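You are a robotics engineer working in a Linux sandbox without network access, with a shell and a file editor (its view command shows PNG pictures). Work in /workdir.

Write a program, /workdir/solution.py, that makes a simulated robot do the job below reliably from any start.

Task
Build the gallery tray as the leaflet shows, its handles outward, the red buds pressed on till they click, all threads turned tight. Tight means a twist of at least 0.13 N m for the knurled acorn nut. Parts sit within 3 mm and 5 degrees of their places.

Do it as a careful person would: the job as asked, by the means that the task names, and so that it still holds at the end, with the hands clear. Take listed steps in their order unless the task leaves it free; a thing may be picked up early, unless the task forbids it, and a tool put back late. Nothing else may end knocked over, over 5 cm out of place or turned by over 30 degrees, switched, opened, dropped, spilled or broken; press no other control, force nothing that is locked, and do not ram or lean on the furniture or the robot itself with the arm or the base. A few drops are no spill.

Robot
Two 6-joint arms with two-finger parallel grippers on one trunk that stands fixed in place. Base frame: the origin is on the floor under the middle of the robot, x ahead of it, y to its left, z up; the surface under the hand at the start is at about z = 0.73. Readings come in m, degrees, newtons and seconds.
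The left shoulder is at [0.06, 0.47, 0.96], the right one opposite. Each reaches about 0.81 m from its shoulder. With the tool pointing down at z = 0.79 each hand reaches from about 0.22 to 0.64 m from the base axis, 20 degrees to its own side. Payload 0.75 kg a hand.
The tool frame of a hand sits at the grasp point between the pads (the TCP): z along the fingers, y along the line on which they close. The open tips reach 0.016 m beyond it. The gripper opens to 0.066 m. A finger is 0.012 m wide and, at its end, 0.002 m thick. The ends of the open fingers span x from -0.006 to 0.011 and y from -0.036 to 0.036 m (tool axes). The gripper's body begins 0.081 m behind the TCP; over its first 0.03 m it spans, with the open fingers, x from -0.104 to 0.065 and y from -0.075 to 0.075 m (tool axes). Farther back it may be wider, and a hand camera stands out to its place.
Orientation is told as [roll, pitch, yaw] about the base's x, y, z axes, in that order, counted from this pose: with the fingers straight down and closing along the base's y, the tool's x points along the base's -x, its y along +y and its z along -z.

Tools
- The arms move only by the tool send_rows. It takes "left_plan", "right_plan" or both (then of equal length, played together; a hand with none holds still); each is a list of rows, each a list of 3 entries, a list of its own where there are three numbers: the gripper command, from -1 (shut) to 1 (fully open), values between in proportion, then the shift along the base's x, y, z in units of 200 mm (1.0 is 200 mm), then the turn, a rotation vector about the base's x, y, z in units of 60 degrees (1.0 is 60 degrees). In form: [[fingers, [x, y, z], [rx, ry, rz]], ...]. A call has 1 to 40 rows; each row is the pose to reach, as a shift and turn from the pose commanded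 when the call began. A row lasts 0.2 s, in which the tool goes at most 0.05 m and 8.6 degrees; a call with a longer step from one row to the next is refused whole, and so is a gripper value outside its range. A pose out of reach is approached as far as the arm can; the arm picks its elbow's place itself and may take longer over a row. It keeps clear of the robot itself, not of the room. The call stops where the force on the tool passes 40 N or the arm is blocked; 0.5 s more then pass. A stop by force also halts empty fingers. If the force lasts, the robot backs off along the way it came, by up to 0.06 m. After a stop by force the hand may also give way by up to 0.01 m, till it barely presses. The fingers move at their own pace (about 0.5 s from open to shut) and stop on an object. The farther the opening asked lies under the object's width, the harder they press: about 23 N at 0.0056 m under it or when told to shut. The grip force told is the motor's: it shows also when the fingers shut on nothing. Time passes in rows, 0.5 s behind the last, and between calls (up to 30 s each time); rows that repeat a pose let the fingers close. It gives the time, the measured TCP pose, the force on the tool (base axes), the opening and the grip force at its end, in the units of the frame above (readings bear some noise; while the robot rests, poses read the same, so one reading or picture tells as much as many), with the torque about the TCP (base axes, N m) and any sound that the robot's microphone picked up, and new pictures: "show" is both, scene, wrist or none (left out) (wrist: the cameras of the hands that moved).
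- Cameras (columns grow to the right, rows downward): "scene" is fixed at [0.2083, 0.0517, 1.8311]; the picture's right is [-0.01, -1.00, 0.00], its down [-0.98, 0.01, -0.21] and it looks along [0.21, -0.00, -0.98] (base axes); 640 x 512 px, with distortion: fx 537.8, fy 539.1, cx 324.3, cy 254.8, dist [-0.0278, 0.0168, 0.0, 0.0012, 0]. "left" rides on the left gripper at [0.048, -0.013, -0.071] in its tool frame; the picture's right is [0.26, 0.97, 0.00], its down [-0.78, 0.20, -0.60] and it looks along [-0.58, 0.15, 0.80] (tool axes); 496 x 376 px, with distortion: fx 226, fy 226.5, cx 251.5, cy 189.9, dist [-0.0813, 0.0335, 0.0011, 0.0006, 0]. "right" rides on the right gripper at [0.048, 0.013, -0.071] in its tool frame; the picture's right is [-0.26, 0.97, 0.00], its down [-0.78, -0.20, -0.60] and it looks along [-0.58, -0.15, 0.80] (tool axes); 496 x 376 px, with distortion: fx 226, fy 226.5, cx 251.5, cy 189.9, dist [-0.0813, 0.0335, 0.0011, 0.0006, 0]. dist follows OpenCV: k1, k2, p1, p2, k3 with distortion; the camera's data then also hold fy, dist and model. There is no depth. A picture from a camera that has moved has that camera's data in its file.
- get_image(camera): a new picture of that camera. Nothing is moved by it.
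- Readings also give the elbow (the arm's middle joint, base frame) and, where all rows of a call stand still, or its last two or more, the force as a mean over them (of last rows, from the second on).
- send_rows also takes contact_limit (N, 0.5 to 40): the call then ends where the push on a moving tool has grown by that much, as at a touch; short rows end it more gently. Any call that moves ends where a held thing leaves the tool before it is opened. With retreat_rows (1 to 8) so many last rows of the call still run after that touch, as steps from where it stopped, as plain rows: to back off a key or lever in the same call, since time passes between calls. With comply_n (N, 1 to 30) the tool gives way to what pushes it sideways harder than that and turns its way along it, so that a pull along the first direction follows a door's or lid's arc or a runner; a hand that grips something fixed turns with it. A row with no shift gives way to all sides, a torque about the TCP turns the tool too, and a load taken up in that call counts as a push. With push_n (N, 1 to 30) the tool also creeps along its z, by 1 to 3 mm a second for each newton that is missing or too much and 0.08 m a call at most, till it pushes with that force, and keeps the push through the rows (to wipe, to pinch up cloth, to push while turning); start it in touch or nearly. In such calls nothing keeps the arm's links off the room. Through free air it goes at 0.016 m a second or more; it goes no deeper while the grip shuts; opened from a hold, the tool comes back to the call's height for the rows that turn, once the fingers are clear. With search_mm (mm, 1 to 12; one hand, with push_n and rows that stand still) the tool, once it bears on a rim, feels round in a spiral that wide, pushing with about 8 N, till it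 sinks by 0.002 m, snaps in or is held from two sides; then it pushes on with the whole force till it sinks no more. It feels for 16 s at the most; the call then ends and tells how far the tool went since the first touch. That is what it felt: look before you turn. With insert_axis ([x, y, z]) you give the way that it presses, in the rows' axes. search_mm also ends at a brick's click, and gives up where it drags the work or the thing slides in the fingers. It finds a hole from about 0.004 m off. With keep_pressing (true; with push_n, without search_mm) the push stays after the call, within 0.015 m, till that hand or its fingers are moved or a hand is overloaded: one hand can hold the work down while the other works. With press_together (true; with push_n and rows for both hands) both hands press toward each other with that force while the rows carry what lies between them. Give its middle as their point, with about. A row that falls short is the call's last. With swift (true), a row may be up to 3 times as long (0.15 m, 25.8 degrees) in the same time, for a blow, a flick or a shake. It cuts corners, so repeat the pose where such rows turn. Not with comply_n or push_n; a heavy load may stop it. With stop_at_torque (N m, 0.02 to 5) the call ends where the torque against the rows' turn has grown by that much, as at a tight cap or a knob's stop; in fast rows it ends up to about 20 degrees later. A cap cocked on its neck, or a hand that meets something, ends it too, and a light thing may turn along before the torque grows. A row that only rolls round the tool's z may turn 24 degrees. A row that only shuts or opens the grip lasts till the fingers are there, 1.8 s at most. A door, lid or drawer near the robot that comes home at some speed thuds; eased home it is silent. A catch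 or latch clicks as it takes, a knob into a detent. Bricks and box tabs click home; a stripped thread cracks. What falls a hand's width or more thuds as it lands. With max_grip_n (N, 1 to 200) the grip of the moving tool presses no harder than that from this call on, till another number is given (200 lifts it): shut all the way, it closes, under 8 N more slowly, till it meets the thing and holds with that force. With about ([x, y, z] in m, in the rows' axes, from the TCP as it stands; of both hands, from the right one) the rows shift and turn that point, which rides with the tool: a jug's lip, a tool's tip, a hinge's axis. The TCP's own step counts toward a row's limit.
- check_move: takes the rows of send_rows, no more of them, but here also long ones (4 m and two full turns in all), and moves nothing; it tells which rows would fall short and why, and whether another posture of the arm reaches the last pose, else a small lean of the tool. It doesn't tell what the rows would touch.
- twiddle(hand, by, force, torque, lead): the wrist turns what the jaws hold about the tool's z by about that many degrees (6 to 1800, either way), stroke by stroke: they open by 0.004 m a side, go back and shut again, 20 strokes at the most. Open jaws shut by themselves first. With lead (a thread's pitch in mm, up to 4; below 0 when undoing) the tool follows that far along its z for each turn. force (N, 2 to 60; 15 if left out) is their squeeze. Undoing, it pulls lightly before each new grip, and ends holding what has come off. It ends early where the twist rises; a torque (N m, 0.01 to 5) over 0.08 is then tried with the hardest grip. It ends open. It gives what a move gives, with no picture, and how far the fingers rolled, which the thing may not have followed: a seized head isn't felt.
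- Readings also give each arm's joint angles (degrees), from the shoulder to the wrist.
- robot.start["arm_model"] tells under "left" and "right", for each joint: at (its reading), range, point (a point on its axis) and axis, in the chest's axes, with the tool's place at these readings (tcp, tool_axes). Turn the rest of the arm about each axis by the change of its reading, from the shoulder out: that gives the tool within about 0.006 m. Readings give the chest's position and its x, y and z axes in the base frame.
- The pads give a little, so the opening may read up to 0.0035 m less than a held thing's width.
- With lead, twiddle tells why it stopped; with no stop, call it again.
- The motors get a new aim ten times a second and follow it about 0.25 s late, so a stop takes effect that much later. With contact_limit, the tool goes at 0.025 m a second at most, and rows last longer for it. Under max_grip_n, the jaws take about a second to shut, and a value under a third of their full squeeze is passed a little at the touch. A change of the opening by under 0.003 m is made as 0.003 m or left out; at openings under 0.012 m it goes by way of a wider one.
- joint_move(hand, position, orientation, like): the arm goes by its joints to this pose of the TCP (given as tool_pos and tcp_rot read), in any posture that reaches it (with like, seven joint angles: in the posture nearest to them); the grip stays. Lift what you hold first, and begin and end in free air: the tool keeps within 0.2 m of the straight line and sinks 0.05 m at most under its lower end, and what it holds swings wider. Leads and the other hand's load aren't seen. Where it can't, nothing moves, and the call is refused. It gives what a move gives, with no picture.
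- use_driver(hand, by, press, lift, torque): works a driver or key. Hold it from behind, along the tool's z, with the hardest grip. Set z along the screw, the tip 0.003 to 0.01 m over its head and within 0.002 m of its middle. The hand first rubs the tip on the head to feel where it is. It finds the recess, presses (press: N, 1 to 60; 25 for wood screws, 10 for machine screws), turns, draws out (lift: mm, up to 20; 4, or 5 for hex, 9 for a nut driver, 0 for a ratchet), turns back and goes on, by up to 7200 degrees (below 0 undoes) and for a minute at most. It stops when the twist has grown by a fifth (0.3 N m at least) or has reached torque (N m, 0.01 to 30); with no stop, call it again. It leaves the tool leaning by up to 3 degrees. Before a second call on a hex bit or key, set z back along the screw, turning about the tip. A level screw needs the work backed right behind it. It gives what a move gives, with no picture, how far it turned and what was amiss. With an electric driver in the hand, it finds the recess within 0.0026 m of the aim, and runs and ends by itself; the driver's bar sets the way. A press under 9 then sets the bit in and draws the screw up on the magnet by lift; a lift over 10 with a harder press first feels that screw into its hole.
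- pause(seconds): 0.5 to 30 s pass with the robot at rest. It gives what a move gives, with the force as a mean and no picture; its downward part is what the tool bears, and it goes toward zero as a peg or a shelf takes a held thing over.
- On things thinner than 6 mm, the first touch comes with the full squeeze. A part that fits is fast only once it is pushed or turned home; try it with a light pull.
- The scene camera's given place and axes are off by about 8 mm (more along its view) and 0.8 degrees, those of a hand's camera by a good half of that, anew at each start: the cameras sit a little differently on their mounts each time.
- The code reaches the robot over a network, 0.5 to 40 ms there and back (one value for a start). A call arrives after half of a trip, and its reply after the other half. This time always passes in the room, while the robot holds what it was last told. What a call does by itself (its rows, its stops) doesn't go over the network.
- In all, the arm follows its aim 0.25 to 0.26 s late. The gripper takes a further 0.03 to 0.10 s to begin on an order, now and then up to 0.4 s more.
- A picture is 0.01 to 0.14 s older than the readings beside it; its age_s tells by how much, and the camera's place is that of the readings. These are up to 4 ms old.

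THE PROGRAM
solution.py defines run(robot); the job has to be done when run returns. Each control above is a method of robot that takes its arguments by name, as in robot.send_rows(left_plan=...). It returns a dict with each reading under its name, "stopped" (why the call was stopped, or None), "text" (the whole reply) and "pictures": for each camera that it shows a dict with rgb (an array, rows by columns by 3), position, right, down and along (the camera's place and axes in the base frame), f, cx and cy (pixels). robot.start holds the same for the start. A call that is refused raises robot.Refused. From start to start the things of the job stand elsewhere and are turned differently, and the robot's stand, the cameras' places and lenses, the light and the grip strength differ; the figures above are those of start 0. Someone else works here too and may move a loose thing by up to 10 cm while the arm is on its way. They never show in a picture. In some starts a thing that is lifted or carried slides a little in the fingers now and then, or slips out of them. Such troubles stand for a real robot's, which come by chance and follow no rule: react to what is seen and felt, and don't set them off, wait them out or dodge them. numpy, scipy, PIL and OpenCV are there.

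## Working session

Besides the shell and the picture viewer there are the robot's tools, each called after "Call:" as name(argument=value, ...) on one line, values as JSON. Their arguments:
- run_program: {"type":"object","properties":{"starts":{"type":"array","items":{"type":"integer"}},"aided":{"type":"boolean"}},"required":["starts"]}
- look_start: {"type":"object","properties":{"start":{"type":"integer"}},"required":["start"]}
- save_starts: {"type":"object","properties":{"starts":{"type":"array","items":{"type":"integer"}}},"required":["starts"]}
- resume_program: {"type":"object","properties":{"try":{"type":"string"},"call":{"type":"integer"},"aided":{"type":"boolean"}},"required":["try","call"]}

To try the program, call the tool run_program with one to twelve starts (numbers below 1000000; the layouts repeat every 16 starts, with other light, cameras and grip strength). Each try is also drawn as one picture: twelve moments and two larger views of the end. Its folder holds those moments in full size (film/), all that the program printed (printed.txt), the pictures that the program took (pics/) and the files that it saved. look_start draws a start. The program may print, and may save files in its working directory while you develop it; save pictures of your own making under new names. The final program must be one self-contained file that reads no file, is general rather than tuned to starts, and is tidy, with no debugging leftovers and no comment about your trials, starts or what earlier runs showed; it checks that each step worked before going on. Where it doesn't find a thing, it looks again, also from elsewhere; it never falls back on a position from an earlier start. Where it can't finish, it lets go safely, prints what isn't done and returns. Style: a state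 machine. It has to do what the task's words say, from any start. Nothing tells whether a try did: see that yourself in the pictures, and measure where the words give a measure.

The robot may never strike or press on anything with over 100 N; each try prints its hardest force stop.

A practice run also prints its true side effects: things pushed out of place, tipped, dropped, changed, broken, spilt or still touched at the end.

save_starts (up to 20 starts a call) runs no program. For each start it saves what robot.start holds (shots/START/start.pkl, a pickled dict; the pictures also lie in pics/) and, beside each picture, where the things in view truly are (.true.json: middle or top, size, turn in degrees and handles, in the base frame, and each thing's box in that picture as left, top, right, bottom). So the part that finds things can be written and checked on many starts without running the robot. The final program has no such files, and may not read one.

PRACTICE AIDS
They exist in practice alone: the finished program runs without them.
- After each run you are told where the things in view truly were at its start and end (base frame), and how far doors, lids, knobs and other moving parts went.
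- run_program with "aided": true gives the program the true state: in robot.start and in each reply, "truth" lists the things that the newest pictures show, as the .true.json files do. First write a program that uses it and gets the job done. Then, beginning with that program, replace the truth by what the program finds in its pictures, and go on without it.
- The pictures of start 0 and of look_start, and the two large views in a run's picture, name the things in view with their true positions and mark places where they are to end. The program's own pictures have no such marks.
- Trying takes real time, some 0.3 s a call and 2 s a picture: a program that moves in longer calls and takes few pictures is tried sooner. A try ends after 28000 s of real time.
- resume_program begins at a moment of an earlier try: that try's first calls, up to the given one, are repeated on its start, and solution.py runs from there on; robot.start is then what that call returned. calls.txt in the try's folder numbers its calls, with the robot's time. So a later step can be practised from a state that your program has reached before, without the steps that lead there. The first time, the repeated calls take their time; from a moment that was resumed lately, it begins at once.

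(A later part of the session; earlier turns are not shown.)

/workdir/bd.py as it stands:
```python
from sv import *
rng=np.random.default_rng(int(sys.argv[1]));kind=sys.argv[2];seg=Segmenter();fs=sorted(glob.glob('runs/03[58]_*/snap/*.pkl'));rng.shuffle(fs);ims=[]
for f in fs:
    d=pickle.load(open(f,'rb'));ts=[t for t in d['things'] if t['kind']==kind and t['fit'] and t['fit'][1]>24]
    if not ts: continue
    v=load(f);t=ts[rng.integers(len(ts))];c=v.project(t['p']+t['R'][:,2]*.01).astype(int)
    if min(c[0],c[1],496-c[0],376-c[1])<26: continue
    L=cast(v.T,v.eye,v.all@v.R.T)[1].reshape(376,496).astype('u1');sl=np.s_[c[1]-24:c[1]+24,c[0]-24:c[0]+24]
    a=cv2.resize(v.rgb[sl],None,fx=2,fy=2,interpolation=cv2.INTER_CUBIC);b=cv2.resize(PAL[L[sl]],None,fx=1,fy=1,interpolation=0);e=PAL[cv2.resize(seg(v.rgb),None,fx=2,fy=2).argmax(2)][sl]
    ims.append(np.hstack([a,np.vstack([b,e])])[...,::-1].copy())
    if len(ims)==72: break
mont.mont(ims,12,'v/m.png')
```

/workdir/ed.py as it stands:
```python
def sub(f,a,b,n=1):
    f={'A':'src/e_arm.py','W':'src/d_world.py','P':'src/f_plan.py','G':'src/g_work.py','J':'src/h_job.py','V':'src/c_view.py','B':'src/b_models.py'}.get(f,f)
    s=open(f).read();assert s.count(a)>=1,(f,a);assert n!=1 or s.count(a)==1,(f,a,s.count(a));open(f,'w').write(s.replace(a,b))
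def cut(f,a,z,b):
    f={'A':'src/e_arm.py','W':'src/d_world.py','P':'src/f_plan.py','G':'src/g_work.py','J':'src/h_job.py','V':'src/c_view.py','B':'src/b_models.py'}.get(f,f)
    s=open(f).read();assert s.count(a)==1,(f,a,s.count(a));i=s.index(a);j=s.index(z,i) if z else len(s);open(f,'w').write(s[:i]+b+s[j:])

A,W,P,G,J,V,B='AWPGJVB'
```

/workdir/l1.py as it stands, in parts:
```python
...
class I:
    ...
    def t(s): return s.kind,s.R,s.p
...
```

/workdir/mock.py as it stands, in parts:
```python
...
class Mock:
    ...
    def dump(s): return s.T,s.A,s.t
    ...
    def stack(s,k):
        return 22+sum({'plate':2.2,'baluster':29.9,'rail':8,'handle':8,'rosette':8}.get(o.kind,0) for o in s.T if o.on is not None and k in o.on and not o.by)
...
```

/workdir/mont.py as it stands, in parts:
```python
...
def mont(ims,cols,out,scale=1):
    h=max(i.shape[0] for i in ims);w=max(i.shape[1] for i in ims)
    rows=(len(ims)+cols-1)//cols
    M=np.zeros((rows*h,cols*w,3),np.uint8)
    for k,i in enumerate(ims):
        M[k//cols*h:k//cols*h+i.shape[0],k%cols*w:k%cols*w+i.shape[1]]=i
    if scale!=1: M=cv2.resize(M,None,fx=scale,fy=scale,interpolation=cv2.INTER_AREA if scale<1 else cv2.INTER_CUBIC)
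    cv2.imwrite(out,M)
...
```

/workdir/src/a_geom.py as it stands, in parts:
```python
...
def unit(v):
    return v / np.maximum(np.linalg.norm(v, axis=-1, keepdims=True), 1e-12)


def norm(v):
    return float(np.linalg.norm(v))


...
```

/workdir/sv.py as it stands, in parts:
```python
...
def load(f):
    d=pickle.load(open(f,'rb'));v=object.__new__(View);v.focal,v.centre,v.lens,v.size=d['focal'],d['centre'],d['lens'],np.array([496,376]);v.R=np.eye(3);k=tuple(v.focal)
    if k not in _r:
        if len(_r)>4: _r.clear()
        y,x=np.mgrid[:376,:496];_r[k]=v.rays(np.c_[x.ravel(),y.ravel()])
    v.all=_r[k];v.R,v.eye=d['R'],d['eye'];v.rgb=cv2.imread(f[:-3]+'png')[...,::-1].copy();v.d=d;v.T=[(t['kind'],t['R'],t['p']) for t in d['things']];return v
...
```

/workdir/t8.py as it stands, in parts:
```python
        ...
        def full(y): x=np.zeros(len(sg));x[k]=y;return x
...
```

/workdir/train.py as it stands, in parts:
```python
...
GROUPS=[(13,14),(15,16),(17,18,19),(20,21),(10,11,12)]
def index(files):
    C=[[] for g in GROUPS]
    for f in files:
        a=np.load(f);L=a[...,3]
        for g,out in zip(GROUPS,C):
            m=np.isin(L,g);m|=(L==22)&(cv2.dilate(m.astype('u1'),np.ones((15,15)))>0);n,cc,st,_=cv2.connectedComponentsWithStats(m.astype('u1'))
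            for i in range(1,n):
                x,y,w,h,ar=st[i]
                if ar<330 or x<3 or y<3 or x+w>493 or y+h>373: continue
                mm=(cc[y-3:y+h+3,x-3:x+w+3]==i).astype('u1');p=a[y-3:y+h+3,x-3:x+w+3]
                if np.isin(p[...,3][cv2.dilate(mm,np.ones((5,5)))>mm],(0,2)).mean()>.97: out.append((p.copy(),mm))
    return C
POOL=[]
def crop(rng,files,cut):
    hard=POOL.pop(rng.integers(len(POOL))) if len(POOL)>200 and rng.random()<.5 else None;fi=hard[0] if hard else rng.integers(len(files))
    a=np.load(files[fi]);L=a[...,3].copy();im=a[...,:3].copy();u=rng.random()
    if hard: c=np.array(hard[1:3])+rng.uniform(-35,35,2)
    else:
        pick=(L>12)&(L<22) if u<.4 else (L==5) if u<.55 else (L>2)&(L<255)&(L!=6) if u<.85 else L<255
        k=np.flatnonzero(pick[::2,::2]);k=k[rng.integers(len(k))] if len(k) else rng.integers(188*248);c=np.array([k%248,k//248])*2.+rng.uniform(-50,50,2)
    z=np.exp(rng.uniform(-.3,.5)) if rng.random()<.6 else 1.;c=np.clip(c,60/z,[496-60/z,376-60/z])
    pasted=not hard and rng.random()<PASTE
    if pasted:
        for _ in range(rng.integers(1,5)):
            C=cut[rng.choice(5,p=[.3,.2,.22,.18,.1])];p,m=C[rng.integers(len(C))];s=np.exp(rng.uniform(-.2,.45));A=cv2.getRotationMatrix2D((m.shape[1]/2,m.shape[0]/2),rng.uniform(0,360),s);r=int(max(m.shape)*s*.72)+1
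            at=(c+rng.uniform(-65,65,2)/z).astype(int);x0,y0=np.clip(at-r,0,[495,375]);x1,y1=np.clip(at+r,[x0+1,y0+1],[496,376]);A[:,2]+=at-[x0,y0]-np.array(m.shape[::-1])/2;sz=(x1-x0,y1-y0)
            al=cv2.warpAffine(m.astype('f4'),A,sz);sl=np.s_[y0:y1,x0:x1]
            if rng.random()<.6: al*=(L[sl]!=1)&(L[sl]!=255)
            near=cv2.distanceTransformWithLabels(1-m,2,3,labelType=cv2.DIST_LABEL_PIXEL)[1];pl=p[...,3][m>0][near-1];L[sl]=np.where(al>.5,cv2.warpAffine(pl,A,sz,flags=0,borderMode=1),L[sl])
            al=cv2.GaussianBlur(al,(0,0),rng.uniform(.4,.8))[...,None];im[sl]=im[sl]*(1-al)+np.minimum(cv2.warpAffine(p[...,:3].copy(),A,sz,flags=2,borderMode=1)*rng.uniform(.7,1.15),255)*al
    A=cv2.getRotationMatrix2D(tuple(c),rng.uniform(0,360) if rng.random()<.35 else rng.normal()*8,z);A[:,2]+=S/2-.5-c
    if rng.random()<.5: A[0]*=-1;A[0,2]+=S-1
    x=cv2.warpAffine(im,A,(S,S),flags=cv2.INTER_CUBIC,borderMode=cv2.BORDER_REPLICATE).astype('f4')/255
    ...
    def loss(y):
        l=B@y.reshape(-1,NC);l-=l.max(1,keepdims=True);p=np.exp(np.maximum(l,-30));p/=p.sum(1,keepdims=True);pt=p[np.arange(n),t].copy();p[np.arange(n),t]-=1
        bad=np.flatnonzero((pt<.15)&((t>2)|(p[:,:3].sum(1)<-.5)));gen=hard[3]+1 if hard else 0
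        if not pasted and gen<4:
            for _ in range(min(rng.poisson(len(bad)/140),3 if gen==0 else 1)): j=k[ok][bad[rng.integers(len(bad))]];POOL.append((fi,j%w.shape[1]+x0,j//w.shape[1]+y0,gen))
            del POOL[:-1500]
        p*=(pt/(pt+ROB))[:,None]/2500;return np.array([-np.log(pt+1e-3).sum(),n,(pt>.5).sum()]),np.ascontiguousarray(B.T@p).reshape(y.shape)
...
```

View /workdir/v/m.png

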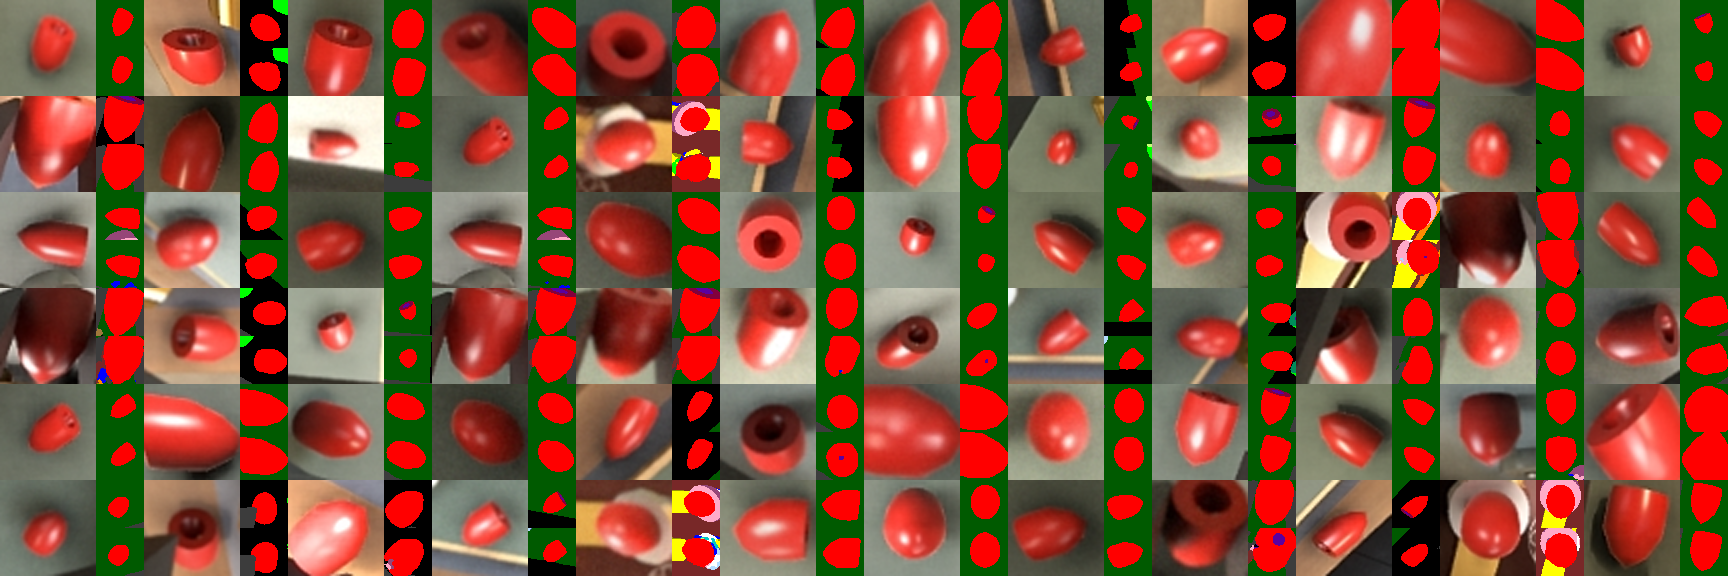

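```bash
cd /workdir; cat > /tmp/t4.py <<'E'
import pickle,glob,json,collections,numpy as np
C=collections.defaultdict(collections.Counter);seen=set()
for f in glob.glob('runs/0[23]*/snap/*.pkl'):
    d=pickle.load(open(f,'rb'))
    held=[t['p'] for t in d['things'] if t['parent'] in('left','right') and not t['kind'].startswith('fing')]
    for u in d['truth']:
        k=(f.split('/')[1],u['name'],tuple(np.round(np.array(u['centre'])*200).astype(int)))
        if k in seen or any(np.linalg.norm(h-u['centre'])<.06 for h in held): continue
        seen.add(k);C[u['name']][(int(round(u['tilt']/5)*5),int(round(u['centre'][2]*1000)))]+=1
for n,c in C.items():
    if n.split()[-1] in('bud','nut','rosette','baluster','handle'): print(n,sorted(c.items()))
E
python /tmp/t4.py; sed -n 1,60p l4.py | cut -c1-260; ls ds | sed 's/_[0-9]*\.npy//; s/_start.*//; s/_[a-z]*\.npy//' | sort | uniq -c | awk '{printf "%s:%s ",$2,$1}' | cut -c1-900
```

```text
baluster [((0, 745), 14), ((0, 755), 164), ((0, 771), 1), ((0, 773), 1), ((0, 774), 1), ((0, 777), 1), ((0, 778), 1), ((0, 779), 1), ((0, 780), 211), ((0, 781), 1), ((5, 772), 1), ((90, 8), 2), ((90, 738), 16), ((90, 748), 5), ((180, 755), 6), ((180, 780), 8)]
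scroll handle [((0, 756), 82), ((0, 811), 1), ((0, 818), 1), ((0, 819), 54), ((5, 813), 1), ((5, 816), 1), ((40, 749), 4), ((90, 813), 1), ((95, 813), 1), ((140, 765), 1), ((145, 762), 1), ((150, 745), 1), ((150, 746), 1), ((160, 752), 5), ((160, 753), 2)]
rosette [((0, 734), 7), ((0, 744), 57), ((0, 807), 8), ((40, 740), 1), ((40, 741), 4), ((45, 741), 1), ((50, 741), 2)]
knurled acorn nut [((0, 742), 2), ((0, 752), 25), ((0, 822), 42), ((0, 823), 6), ((0, 824), 1), ((0, 825), 7), ((0, 826), 2), ((0, 827), 4), ((5, 819), 1), ((5, 822), 1), ((85, 749), 4), ((90, 739), 14), ((90, 749), 107), ((95, 739), 1), ((105, 739), 1), ((110, 739), 2), ((120, 739), 7)]
enamel bud [((0, 750), 3), ((90, 748), 10), ((125, 747), 5)]
from l1 import *
from scipy.optimize import minimize
def red(c):
    g=c.rgb.astype('f4')+8;return (g[...,0]>1.55*g[...,1])&(g[...,0]>60)&(abs(g[...,1]-g[...,2])<.16*g[...,1]+3)
def fixbud(P,o):
    ce=o.p+o.R[:,2]*.01;V=[c for c in best_views(P,ce,o.views,12) if c.q[0]>.55][:8];D=[]
    for c in V:
        u=c.proj(ce);r=226/((ce-c.c)@c.R[:,2])*.022;v,w=np.mgrid[-1:1:30j,-1:1:30j];uv=np.stack([u[0]+w*r,u[1]+v*r],-1).astype('f4')
        m=cv2.remap(cv2.morphologyEx(red(c).astype('u1'),cv2.MORPH_CLOSE,np.ones((5,5))).astype('f4'),uv,None,cv2.INTER_LINEAR).ravel()
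        if m.mean()>.04: D.append((c.c,unit(c.rays(uv.reshape(-1,2))),m))
    if not D: return 0
    def pose(x,t): R=turn(level(x[2])*t);return R,np.r_[ce[:2]+x[:2]*.01,ce[2]+x[3]*.01]-R[:,2]*.01
    def cost(x,t):
        T=[('bud',*pose(x,t))];s=0
        for e,r,m in D: a=cast(M,T,e,r)[2]>=0;s+=(a*m).sum()/np.maximum(a,m).sum()
        return -s/len(D)+x[3]**2*.5
    x0=minimize(lambda x:cost(np.r_[x,0,0],.8),[0,0],method='Nelder-Mead',options=dict(initial_simplex=[[0,0],[.3,0],[0,.3]],maxfev=25)).x
    C=sorted([(cost(np.r_[x0,a,0],t),a,t) for a,t in [(a*DEG,90*DEG) for a in range(0,360,20)]+[(0,0)]])[:3];best=(0,)
    for _,a,t in C:
        x=np.r_[x0,a,0];r=minimize(lambda x:cost(x[:4],x[4]),np.r_[x,t],method='Nelder-Mead',options=dict(initial_simplex=np.r_[x,t]+np.r_[np.zeros((1,5)),np.diag([.1,.1,.2,.05,.1])],maxfev=90))
        if r.fun<best[0]: best=(r.fun,r.x)
    o.R,o.p=pose(best[1][:4],best[1][4]);o.R0,o.p0=o.R.copy(),o.p.copy();print('   bud',round(best[0],2),round(best[1][4]/DEG),round(ce[2]+best[1][3]*.01,4),len(D));return -best[0]
def finish(M,c,T,nb,bad=()):
    """label with ignore regions; T includes fingers at the end; nb = number of non-finger things"""
    r=allrays(c)@c.R.T;d,L,W=[a.reshape(376,496) for a in cast(M,T,c.c,r)];L=L.astype('u1');tip=(L==FINGER)&(((c.c+r.reshape(376,496,3)*d[...,None]-T[-1][2])@T[-1][1][:,2])>-.012)
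    near=cv2.dilate(tip.astype('u1'),np.ones((13,13)))>0;rear=cv2.dilate(((L==FINGER)&~tip).astype('u1'),np.ones((9,9)))>0
    held=(d<.125)&(L!=FINGER)&(W>=0)
    for i in bad:
        m=(W==i).astype('u1')
        if T[i][0] in('mat','plate','frame','rail'): m=cv2.morphologyEx(m,cv2.MORPH_GRADIENT,np.ones((3,3)))
        L[(cv2.dilate(m,np.ones((15,15)))>0)&(L!=FINGER)]=255
    L[(c.fm==1)&(~near|rear)&(L!=FINGER)]=255;L[(c.fm==2)&(~near|rear)&~held]=FINGER;L[(c.fm==2)&(~near|rear)&held]=255
    L[(L==FINGER)&(c.rgb.max(2)>120)&(cv2.erode((L==FINGER).astype('u1'),np.ones((5,5)))>0)&(c.rgb.max(2).astype(int)-c.rgb.min(2)>40)]=255
    return L,W
def tight(M,c,T,idx,sp=.0006,sr=.004):
    prep(c);T=list(T);q={}
    for Lw in(2.5,1.5):
        for i,Pl,n,k,K in samples(M,c,T,idx,c.fm):
            kind,R,p=T[i]
            if len(Pl)<4: continue
            Pw=Pl@R.T+p;off,w=match(c,Pw,n,Lw);q[i]=(((w>0)&(abs(off)<.9)).mean(),len(w));w=w/(1+(off/(.35*Lw))**2);g=grad(c,Pw,n);J=np.c_[g,np.cross(Pw-p,g)]
            x=np.linalg.solve(J.T@(J*w[:,None])*.5+np.diag(np.r_[[1/sp]*3,[1/(sr if kind in('mat','frame','plate','rail') else .03)]*3]**2),J.T@(w*off)*.5);T[i]=(kind,turn(x[3:])@R,p+x[:3])
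    drop(c);return T,q
def store(name,c,L):
    os.makedirs('ds',exist_ok=True);np.save(f'ds/{name}.npy',np.dstack([c.rgb,L]))
if __name__=='__main__':
  for f in sys.argv[1:]:
    P,Is=pickle.load(open(f,'rb'));run=f[3:-4]
    for o in Is:
        o.bad=False
        if o.kind=='bud': o.bad=fixbud(P,o)<.72;o.sr=.02
    ba(P,Is,(2,1.5));save(run,P,Is);n=0
    for c in P:
        if c.q[0]<.45 or c.q[1]<50: continue
        Ob,T=scene(c,Is);T,q=tight(M,c,T,range(len(Ob)))
        bad=[i for i,o in enumerate(Ob) if o.bad or q.get(i,(1,0))[0]<{'mat':.3,'plate':.3,'frame':.4,'baluster':.42}.get(o.kind,.5)]
        L,W=finish(M,c,T,len(Ob),bad);r=cv2.erode((red(c)&(c.rgb[...,0]>2*c.rgb[...,1].astype(int))&((L==MAT)|(L==OTHER))).astype('u1'),np.ones((3,3)));L[(cv2.dilate(r,np.ones((9,9)))>0)&(L!=FINGER)&(L!=BUD_SIDE)]=255
        store(f'{run}_{c.i}',c,L);n+=1
    print(run,n,flush=True)
003:16 004:222 005:658 026:385 032:827 035:765 036:61 037:67 038:1068 
```

```bash
cd /workdir; rm -f v/m.png; python bd.py 1 nut; ls v/m.png
```

```text
v/m.png
```

View /workdir/v/m.png

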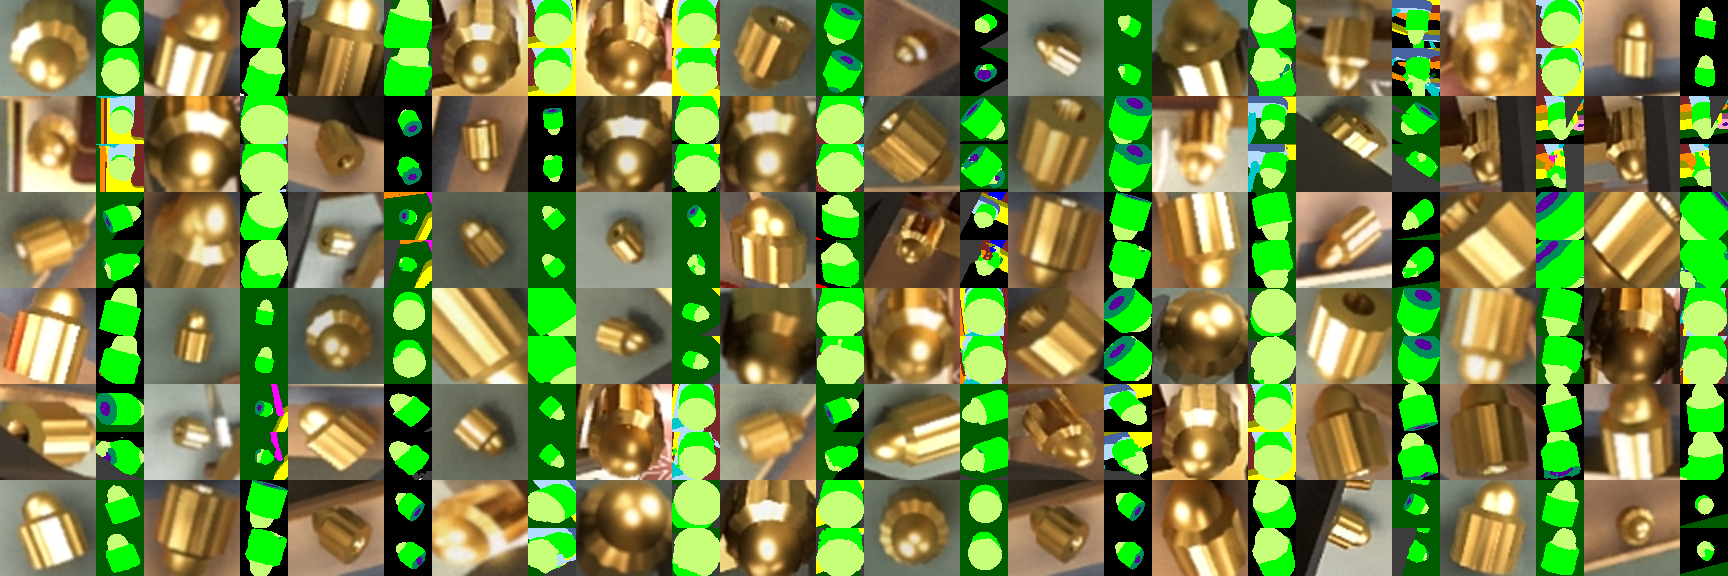

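```bash
cd /workdir; cat > buds.py <<'E'
"""rendered bud sprites -> v/buds.pkl"""
import numpy as np,cv2,pickle,mont
from scipy.interpolate import PchipInterpolator
rng=np.random.default_rng(0);unit=lambda v:v/np.linalg.norm(v,axis=-1,keepdims=True)
Z=np.array([0,4,9,14,18,20.2]);Rr=np.array([7.4,7.9,7.6,6.1,2.9,0]);zz=np.linspace(0,20.2,203);f=PchipInterpolator(Z,Rr);rr=f(zz);sl=f(zz,1)
def sprite():
    px=np.exp(rng.uniform(np.log(.9),np.log(2.9)));n=int(27*px)+6;S=2*n;dist=226/px
    v=unit(rng.normal(size=3)+[0,0,-.25]);a=unit(np.cross(v,rng.normal(size=3)));b=np.cross(v,a);eye=np.array([0,0,9.5])+v*dist
    y,x=(np.mgrid[:S,:S]-(S-1)/2)/2/px;d=unit(-v*dist+x.ravel()[:,None]*a+y.ravel()[:,None]*b);hr=rng.uniform(3.4,3.8);deep=rng.uniform(7,12)
    def inside(P): r=np.hypot(P[...,0],P[...,1]);z=P[...,2];return (z>0)&(z<20.2)&(r<np.interp(z,zz,rr))&~((r<hr)&(z<deep))
    ts=dist+np.arange(-12.5,12.5,.35);I=inside(eye+d[:,None]*ts[:,None]);hit=I.any(1);d=d[hit];hi=ts[I[hit].argmax(1)];lo=hi-.35
    for _ in range(5): m=(lo+hi)/2;i=inside(eye+d*m[:,None]);hi=np.where(i,m,hi);lo=np.where(i,lo,m)
    P=eye+d*lo[:,None];r=np.hypot(P[:,0],P[:,1]);z=P[:,2];rad=np.c_[P[:,:2]/(r[:,None]+1e-9),0*z];base=z<=0;hole=~base&(r<hr+.02)&(z<deep+.02)
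    N=unit(rad-np.interp(z,zz,sl)[:,None]*[0,0,1]);N[base]=0,0,-1;N[hole]=-rad[hole];N[hole&(z>deep-.03)]=0,0,-1
    amb=rng.uniform(.03,.3);dif=np.full(len(P),amb);spec=0*dif;sh=np.exp(rng.uniform(np.log(25),np.log(110)));main=unit(v+rng.normal(size=3)*.55)
    dif[hole]*=rng.uniform(.3,1)
    for k in range(rng.integers(2,5)):
        l=v if k==0 else unit(main+rng.normal(size=3)*.35*(k>1));w=rng.uniform(0,.3) if k==0 else rng.uniform(.1,.7);lit=np.maximum(N@l,0);vis=np.ones(len(P))
        if k and rng.random()<.7: Q=P[hole]+l*(z[hole]/max(-l[2],1e-3))[:,None];vis[hole]=np.hypot(Q[:,0],Q[:,1])<hr
        if k and rng.random()<.25: e=unit(np.cross(l,rng.normal(size=3)));vis*=np.clip(((P-[0,0,9])@e+rng.uniform(-6,6))/rng.uniform(.5,4),0,1)
        dif+=w*lit*vis;spec+=w*vis*(lit>0)*np.maximum((N*unit(l-d)).sum(1),0)**sh*rng.uniform(.1,1.1)
    col=np.array([.75,1,1])*[1,*(rng.uniform(.025,.065)*np.array([1,rng.uniform(.8,1.15)]))];c=(dif[:,None]*col+spec[:,None]*[1,.9,.85])*np.exp(rng.uniform(-.9,.5))
    c=np.clip(c/(1+.25*c),0,1)**(1/2.2)*255;im=np.zeros((S*S,3),'f4');im[hit]=c;L=np.zeros(S*S,'u1');L[hit]=np.where(base,21,np.where(hole,22,20));im=im.reshape(S,S,3);L=L.reshape(S,S);m=(L>0).astype('u1')
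    near=cv2.distanceTransformWithLabels(1-m,2,3,labelType=cv2.DIST_LABEL_PIXEL)[1]-1;im=im[m>0][near];L=L[m>0][near];im=cv2.GaussianBlur(im,(0,0),rng.uniform(.6,1.9))
    sm=lambda q:cv2.resize(q.astype('f4'),(n,n),interpolation=cv2.INTER_AREA)
    return np.dstack([sm(im),20+np.stack([sm(L==k) for k in(20,21,22)]).argmax(0)]).astype('u1'),(sm(m)>=.5).astype('u1')
out=[sprite() for _ in range(2500)];pickle.dump(out,open('v/buds.pkl','wb'));ims=[]
for p,m in out[:60]: ims.append(cv2.resize(np.where(m[...,None]>0,p[...,2::-1],[115,125,110]).astype('u1'),(96,96),interpolation=2))
mont.mont(ims,15,'v/m.png')
E
rm -f v/m.png; time python buds.py
python - <<'E'
from ed import *
f='train.py'
sub(f,"a=np.load(files[fi]);L=a[...,3].copy();","a=np.load(files[fi]);L=vague(a[...,3].copy());")
sub(f,"def index(files):","def vague(L):\n    b=L==21\n    if b.any(): L[(L==22)&(cv2.dilate(b.astype('u1'),np.ones((15,15)))>0)]=23\n    L[b|(L==20)]=23;return L\ndef index(files):")
sub(f,"out.append((p.copy(),mm))\n    return C","out.append((np.dstack([p[...,:3],vague(p[...,3].copy())]),mm))\n    return C+[pickle.load(open('v/buds.pkl','rb'))]")
sub(f,"pick=(L>12)&(L<22) if","pick=(L>12)&(L<24) if")
sub(f,"C=cut[rng.choice(5,p=[.3,.2,.22,.18,.1])];p,m=C[rng.integers(len(C))];s=np.exp(rng.uniform(-.2,.45))","ci=rng.choice(6,p=[.19,.12,.15,.07,.14,.33]);C=cut[ci];p,m=C[rng.integers(len(C))];s=np.exp(rng.uniform(-.2,.45 if ci<5 else .1))")
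sub(f,"pt=p[np.arange(n),t].copy();p[np.arange(n),t]-=1","T=TARGET[t]*(p+1e-9);pt=T.sum(1);p-=T/pt[:,None]")
sub(f,"POOL=[]\n","POOL=[];TARGET=np.eye(24,NC,dtype='f4');TARGET[23,20:]=1,.9,.75\n")
E
(NEW=38 REP=2 nohup nice python train.py v/w9.pkl 50 0.006 2 0.45 v/w8.pkl > v/w9.log 2>&1 &)
```

```text
real	1m26.154s
user	1m22.178s
sys	0m3.794s
```

```bash
cd /workdir; tail -5 v/w9.log; ps aux | grep train | head -3; ls src; wc -l src/*.py; free -m
```

```text
2083 0.15 [0.5128 0.8104] 205 [101  47  35  23]
2785 0.2 [0.5092 0.8109] 207 [116  53  22  17]
3520 0.25 [0.5103 0.8103] 203 [102  51  28  23]
4269 0.3 [0.5031 0.8136] 201 [95 57 21 29]
4969 0.35 [0.5018 0.8137] 203 [94 54 39 17]
agent    15108  0.0  0.0   4320  2672 ?        S    14:29   0:00 grep train
a_geom.py
b_models.py
c_view.py
d_world.py
e_arm.py
f_plan.py
g_work.py
h_job.py
    68 src/a_geom.py
   161 src/b_models.py
   227 src/c_view.py
   442 src/d_world.py
   356 src/e_arm.py
   460 src/f_plan.py
   502 src/g_work.py
   335 src/h_job.py
  2551 total
               total        used        free      shared  buff/cache   available
Mem:            3984         566        1416          13        2254        3417
Swap:              0           0           0
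```

```bash
cd /workdir; cat src/a_geom.py src/b_models.py
```

```text
import base64
import zlib
from collections import Counter, namedtuple
from contextlib import contextmanager
from itertools import product

import cv2
import numpy as np
from scipy.spatial.transform import Rotation

MM = 1e-3
DEG = np.pi / 180
UP = np.array([0., 0., 1.])


# ---------------------------------------------------------------- geometry

def unit(v):
    return v / np.maximum(np.linalg.norm(v, axis=-1, keepdims=True), 1e-12)


def norm(v):
    return float(np.linalg.norm(v))


def turn(vector):
    """Rotation matrix of a rotation vector."""
    return cv2.Rodrigues(np.asarray(vector, float))[0]


def turn_of(R):
    """Rotation vector of a rotation matrix."""
    return Rotation.from_matrix(R).as_rotvec()


def rot_y(a):
    c, s = np.cos(a), np.sin(a)
    return np.array([[c, 0, s], [0, 1, 0], [-s, 0, c]])


def rot_z(a):
    c, s = np.cos(a), np.sin(a)
    return np.array([[c, -s, 0], [s, c, 0], [0, 0, 1]])


def skew(v):
    return np.array([[0, -v[2], v[1]], [v[2], 0, -v[0]], [-v[1], v[0], 0]])


def swing(a, b):
    """The smallest rotation that takes direction a to direction b."""
    axis = np.cross(a, b)
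    if norm(axis) < 1e-9:
        axis = np.cross(a, [.6, .48, .64]) * 1e-9
    return turn(unit(axis) * np.arctan2(norm(axis), a @ b))


def heading(v):
    return np.arctan2(v[1], v[0])


def level(angle):
    """The level direction with this heading."""
    return np.array([np.cos(angle), np.sin(angle), 0.])


def tilt_of(R):
    return np.arccos(np.clip(R[2, 2], -1, 1))


# ---------------------------------------------------------------- the parts' shapes

(OTHER, FINGER, MAT, FRAME_TOP, FRAME_SIDE, STUD, FLOOR, RIM, RAIL_TOP, RAIL_SIDE, HANDLE_TOP, HANDLE_SIDE, LOOP,
 BALUSTER_SIDE, BALUSTER_END, ROSETTE_FACE, ROSETTE_SIDE, NUT_SIDE, NUT_BASE, NUT_DOME, BUD_SIDE, BUD_BASE,
 HOLE) = range(23)


class Surface:
    """A skin of quads over rows of points (mm), with a picture class for each band between two rows."""

    def __init__(self, rows, classes, spacing=3.):
        rows = np.array(rows, float) * MM
        bands, around = rows.shape[0] - 1, rows.shape[1]
        ahead = np.roll(rows, -1, 1)
        self.quads = np.stack([rows[:-1], ahead[:-1], ahead[1:], rows[1:]], 2).reshape(-1, 4, 3)
        self.normals = unit(np.cross(self.quads[:, 2] - self.quads[:, 0], self.quads[:, 3] - self.quads[:, 1]))
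        self.offsets = (self.normals * self.quads.mean(1)).sum(1)
        self.classes = np.repeat(np.broadcast_to(classes, bands), around)
        self.centre = (rows.min((0, 1)) + rows.max((0, 1))) / 2
        self.radius = np.linalg.norm(rows - self.centre, axis=2).max()
        face = np.arange(bands * around).reshape(bands, around)
        rim = np.pad(face, ((1, 1), (0, 0)), constant_values=-1)
        sides = np.c_[np.r_[rim[:-1].ravel(), face.ravel()], np.r_[rim[1:].ravel(), np.roll(face, 1, 1).ravel()]]
        starts = np.r_[rows.reshape(-1, 3), rows[:-1].reshape(-1, 3)]
        spans = np.r_[ahead.reshape(-1, 3), rows[1:].reshape(-1, 3)] - starts
        pieces = np.ceil(np.linalg.norm(spans, axis=1) / (spacing * MM) - 1e-6).astype(int)
        edge = np.repeat(np.arange(len(spans)), pieces)
        rank = np.arange(len(edge)) - np.repeat(np.cumsum(pieces) - pieces, pieces)
        self.spans = spans[edge] / pieces[edge, None]
        self.points = starts[edge] + self.spans * (rank[:, None] + .5)
        self.sides = sides[edge]

    def outline(self, eye):
        """Which edge pieces are a silhouette or a border between classes from this eye."""
        shown = np.r_[np.where(self.normals @ eye > self.offsets + 1e-7, self.classes, -1), -1][self.sides]
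        return shown[:, 0] != shown[:, 1]

    def cast(self, eye, rays):
        """The rays that meet the surface, with the distance and the class of each."""
        to = self.centre - eye
        reach = to @ to - self.radius ** 2
        near = np.flatnonzero(rays @ to > np.sqrt(reach)) if reach > 0 else np.arange(len(rays))
        height = self.offsets - self.normals @ eye
        front = np.flatnonzero(height < -1e-7)
        if not len(near) or not len(front):
            return near[:0], np.zeros(0), near[:0]
        corners = self.quads[front] - eye
        walls = np.cross(corners, np.roll(corners, -1, 1)).astype('f4')
        picked = rays[near].astype('f4')
        inside = picked @ walls[:, 0].T <= 1e-12
        for k in (1, 2, 3):
            inside &= picked @ walls[:, k].T <= 1e-12
        ray, face = np.nonzero(inside)
        ray, face = near[ray], front[face]
        distance = height[face] / np.minimum((rays[ray] * self.normals[face]).sum(1), -1e-9)
        order = np.argsort(-distance)
        return ray[order], distance[order], self.classes[face[order]]


def lathe(profile, classes, at=(0, 0), around=24):
    """A solid of revolution from (radius, height) pairs that run from below, round the outside, to the top."""
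    angles = np.arange(around) * 2 * np.pi / around
    grow = 1 + (1 - np.cos(np.pi / around)) * 2 / 3
    return Surface([np.c_[at[0] + grow * r * np.cos(angles), at[1] + grow * r * np.sin(angles), np.full(around, z)]
                    for r, z in profile], classes)


def hole(radius, height, at=(0, 0), down=False):
    return lathe([(0, height - .05), (radius, height - .05)] if down else [(radius, height + .05), (0, height + .05)],
                 HOLE, at, 12)


def slab(profile, classes, spacing=3.):
    """The like of a lathe for rounded oblongs: (half length, half width, corner radius, height)."""
    quarter = np.repeat(np.arange(4), 5)
    angles = (quarter + np.tile(np.linspace(0, 1, 5), 4)) * np.pi / 2
    sx, sy = np.array([1, -1, -1, 1])[quarter], np.array([1, 1, -1, -1])[quarter]
    return Surface([np.c_[sx * (a - r) + r * np.cos(angles), sy * (b - r) + r * np.sin(angles), np.full(20, z)]
                    for a, b, r, z in profile], classes, spacing)


def band(outer, inner, low, high, side, top):
    return slab([(*outer, low), (*outer, high), (*inner, high), (*inner, low)], [side, top, side])


def tube(path, radii):
    path = np.array(path, float)
    along = unit(np.gradient(path, axis=0))
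    across = unit(np.cross(along[0], along[len(path) // 2]))
    angles = np.arange(10)[:, None] * np.pi / 5
    return Surface([p + r * (np.cos(angles) * across + np.sin(angles) * np.cross(t, across))
                    for p, t, r in zip(path, along, radii)], LOOP)


def finger(side):
    rows = [[(x, side * y, z) for x, y in ((far, pad), (near, pad), (near, back), (far, back))][::-side]
            for z, far, near, pad, back in ((-25, -15.7, 17, 4.1, 19.9), (16.2, -.72, 9.1, 0, 2.05), (16.2, 4, 4, 1, 1))]
    return Surface([r[::-1] for r in rows], FINGER, 2.)


CORNER_STUDS = [(112, 45), (-112, 45), (-112, -45), (112, -45)]
MIDDLE_STUDS = [(0, 72), (0, -72)]
STUDS = CORNER_STUDS + MIDDLE_STUDS
HALF_LOOP = [(2.2, 26.9, 6.6), (16.3, 25.7, 15.4), (26.9, 19.2, 23.1), (32.1, 11.3, 26.1)]
HALF_BALUSTER = [(0, 0), (8.58, 0), (8.58, 2.5), (5.67, 5.2), (7.64, 10)]
SHAPES = {
    'mat': [slab([(435.4, 160.3, .1, 0), (0, 0, 0, 0)], MAT, 6.)],
    'frame': [band((120.2, 80.2, 12.3), (103.8, 63.8, 5.8), 14.5, 22, FRAME_SIDE, FRAME_TOP)]
    + [lathe([(2.7, 22), (2.7, 66.2), (2.93, 66.5), (2.93, 76.8), (2, 78), (0, 78)], STUD, at, 12)
       for at in CORNER_STUDS]
    + [lathe([(2.6, 22), (2.6, 74.4), (1.5, 75.6), (0, 75.6)], STUD, at, 12) for at in MIDDLE_STUDS]
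    + [lathe([(4.7, 0), (8.2, 3), (9.4, 6), (8.2, 9), (5.7, 14.5)], FRAME_SIDE, (x, y), 12)
       for x in (109, -109) for y in (69, -69)],
    'plate': [slab([(132.6, 92.5, 4.9, 0), (132.6, 92.5, 4.9, 14), (130.5, 90.4, 2.8, 14), (130.5, 90.4, 2.8, 2.5),
                    (0, 0, 0, 2.5)], [RIM, RIM, RIM, FLOOR])] + [hole(3.5, 2.5, at) for at in STUDS],
    'rail': [band((124.85, 79.1, 10.5), (104.4, 64.5, 5), 0, 8, RAIL_SIDE, RAIL_TOP)]
    + [hole(3.4, 8, at) for at in STUDS],
    'handle': [slab([(9.6, 55.1, 8, 0), (9.6, 55.1, 8, 8), (0, 0, 0, 8)], [HANDLE_SIDE, HANDLE_TOP]),
               hole(3.5, 8, (0, 45)), hole(3.5, 8, (0, -45)),
               tube(HALF_LOOP + [(34.6, 0, 27.5)] + [(x, -y, z) for x, y, z in HALF_LOOP[::-1]],
                    [2.9, 3.4, 3.5, 3.9, 4.5, 3.9, 3.5, 3.4, 2.9])],
    'baluster': [lathe(HALF_BALUSTER + [(7.9, 15)] + [(r, 30 - z) for r, z in HALF_BALUSTER[::-1]],
                       [BALUSTER_END] + [BALUSTER_SIDE] * 8 + [BALUSTER_END]), hole(3.9, 30), hole(3.9, 0, down=True)],
    'rosette': [lathe([(0, 0), (11.8, 0), (11.8, 8), (0, 8)], [ROSETTE_FACE, ROSETTE_SIDE, ROSETTE_FACE]),
                hole(3.9, 8), hole(3.9, 0, down=True)],
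    'nut': [lathe([(0, 0), (9.1, 0), (9.1, 14.2), (7, 14.2), (5.6, 19.5), (3.6, 22.5), (0, 24.1)],
                  [NUT_BASE, NUT_SIDE] + [NUT_DOME] * 4), hole(4, 0, down=True)],
    'bud': [lathe([(0, 0), (7.4, 0), (7.9, 4), (7.6, 9), (6.1, 14), (2.9, 18), (0, 20.2)], [BUD_BASE] + [BUD_SIDE] * 5),
            hole(3.6, 0, down=True)],
    'finger+': [finger(1)],
    'finger-': [finger(-1)],
}
CLASSES = {kind: sorted({int(c) for s in shape for c in s.classes} - {HOLE}) for kind, shape in SHAPES.items()}
CLOUDS = {kind: np.concatenate([s.points for s in shape]) for kind, shape in SHAPES.items()}
BRIGHT = list(range(HANDLE_TOP, BUD_SIDE)) + [HOLE]
COUNT = {'frame': 1, 'plate': 1, 'rail': 1, 'handle': 2, 'baluster': 6, 'nut': 4, 'rosette': 2, 'bud': 2}
LARGE = ('plate', 'rail', 'frame', 'handle')
RADIUS = {'baluster': 8.5 * MM, 'nut': 9.1 * MM, 'rosette': 12 * MM, 'bud': 7.9 * MM}
HEIGHT = {'baluster': 30 * MM, 'nut': 24 * MM, 'rosette': 8 * MM, 'bud': 20 * MM}
RESTING_TILTS = {'baluster': (90,), 'nut': (90, 122), 'rosette': (22, 43, 90), 'bud': (90, 110)}
FEET = {kind: np.array([(x * a, y * b, 0) for a in (1, -1) for b in (1, -1)]) * MM for kind, x, y in (
    ('frame', 111, 71), ('plate', 25, 25), ('handle', 9, 12), ('baluster', 4, 4), ('nut', 4, 4), ('rosette', 4, 4),
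    ('bud', 4, 4))}
TABLE_TOP = .73
MAT_TOP = .74
BOARD = np.array([438, 164]) * MM


def cast(models, eye, rays):
    """For each ray the distance, class and index of the nearest of the models (kind, R, p) that it meets."""
    distance, classes, which = np.full(len(rays), 9.), np.zeros(len(rays), int), np.full(len(rays), -1)
    for index, (kind, R, p) in enumerate(models):
        own_eye, own_rays = (eye - p) @ R, rays @ R
        for surface in SHAPES[kind]:
            ray, far, met = surface.cast(own_eye, own_rays)
            nearer = far < distance[ray]
            ray = ray[nearer]
            distance[ray], classes[ray], which[ray] = far[nearer], met[nearer], index
    return distance, classes, which
```

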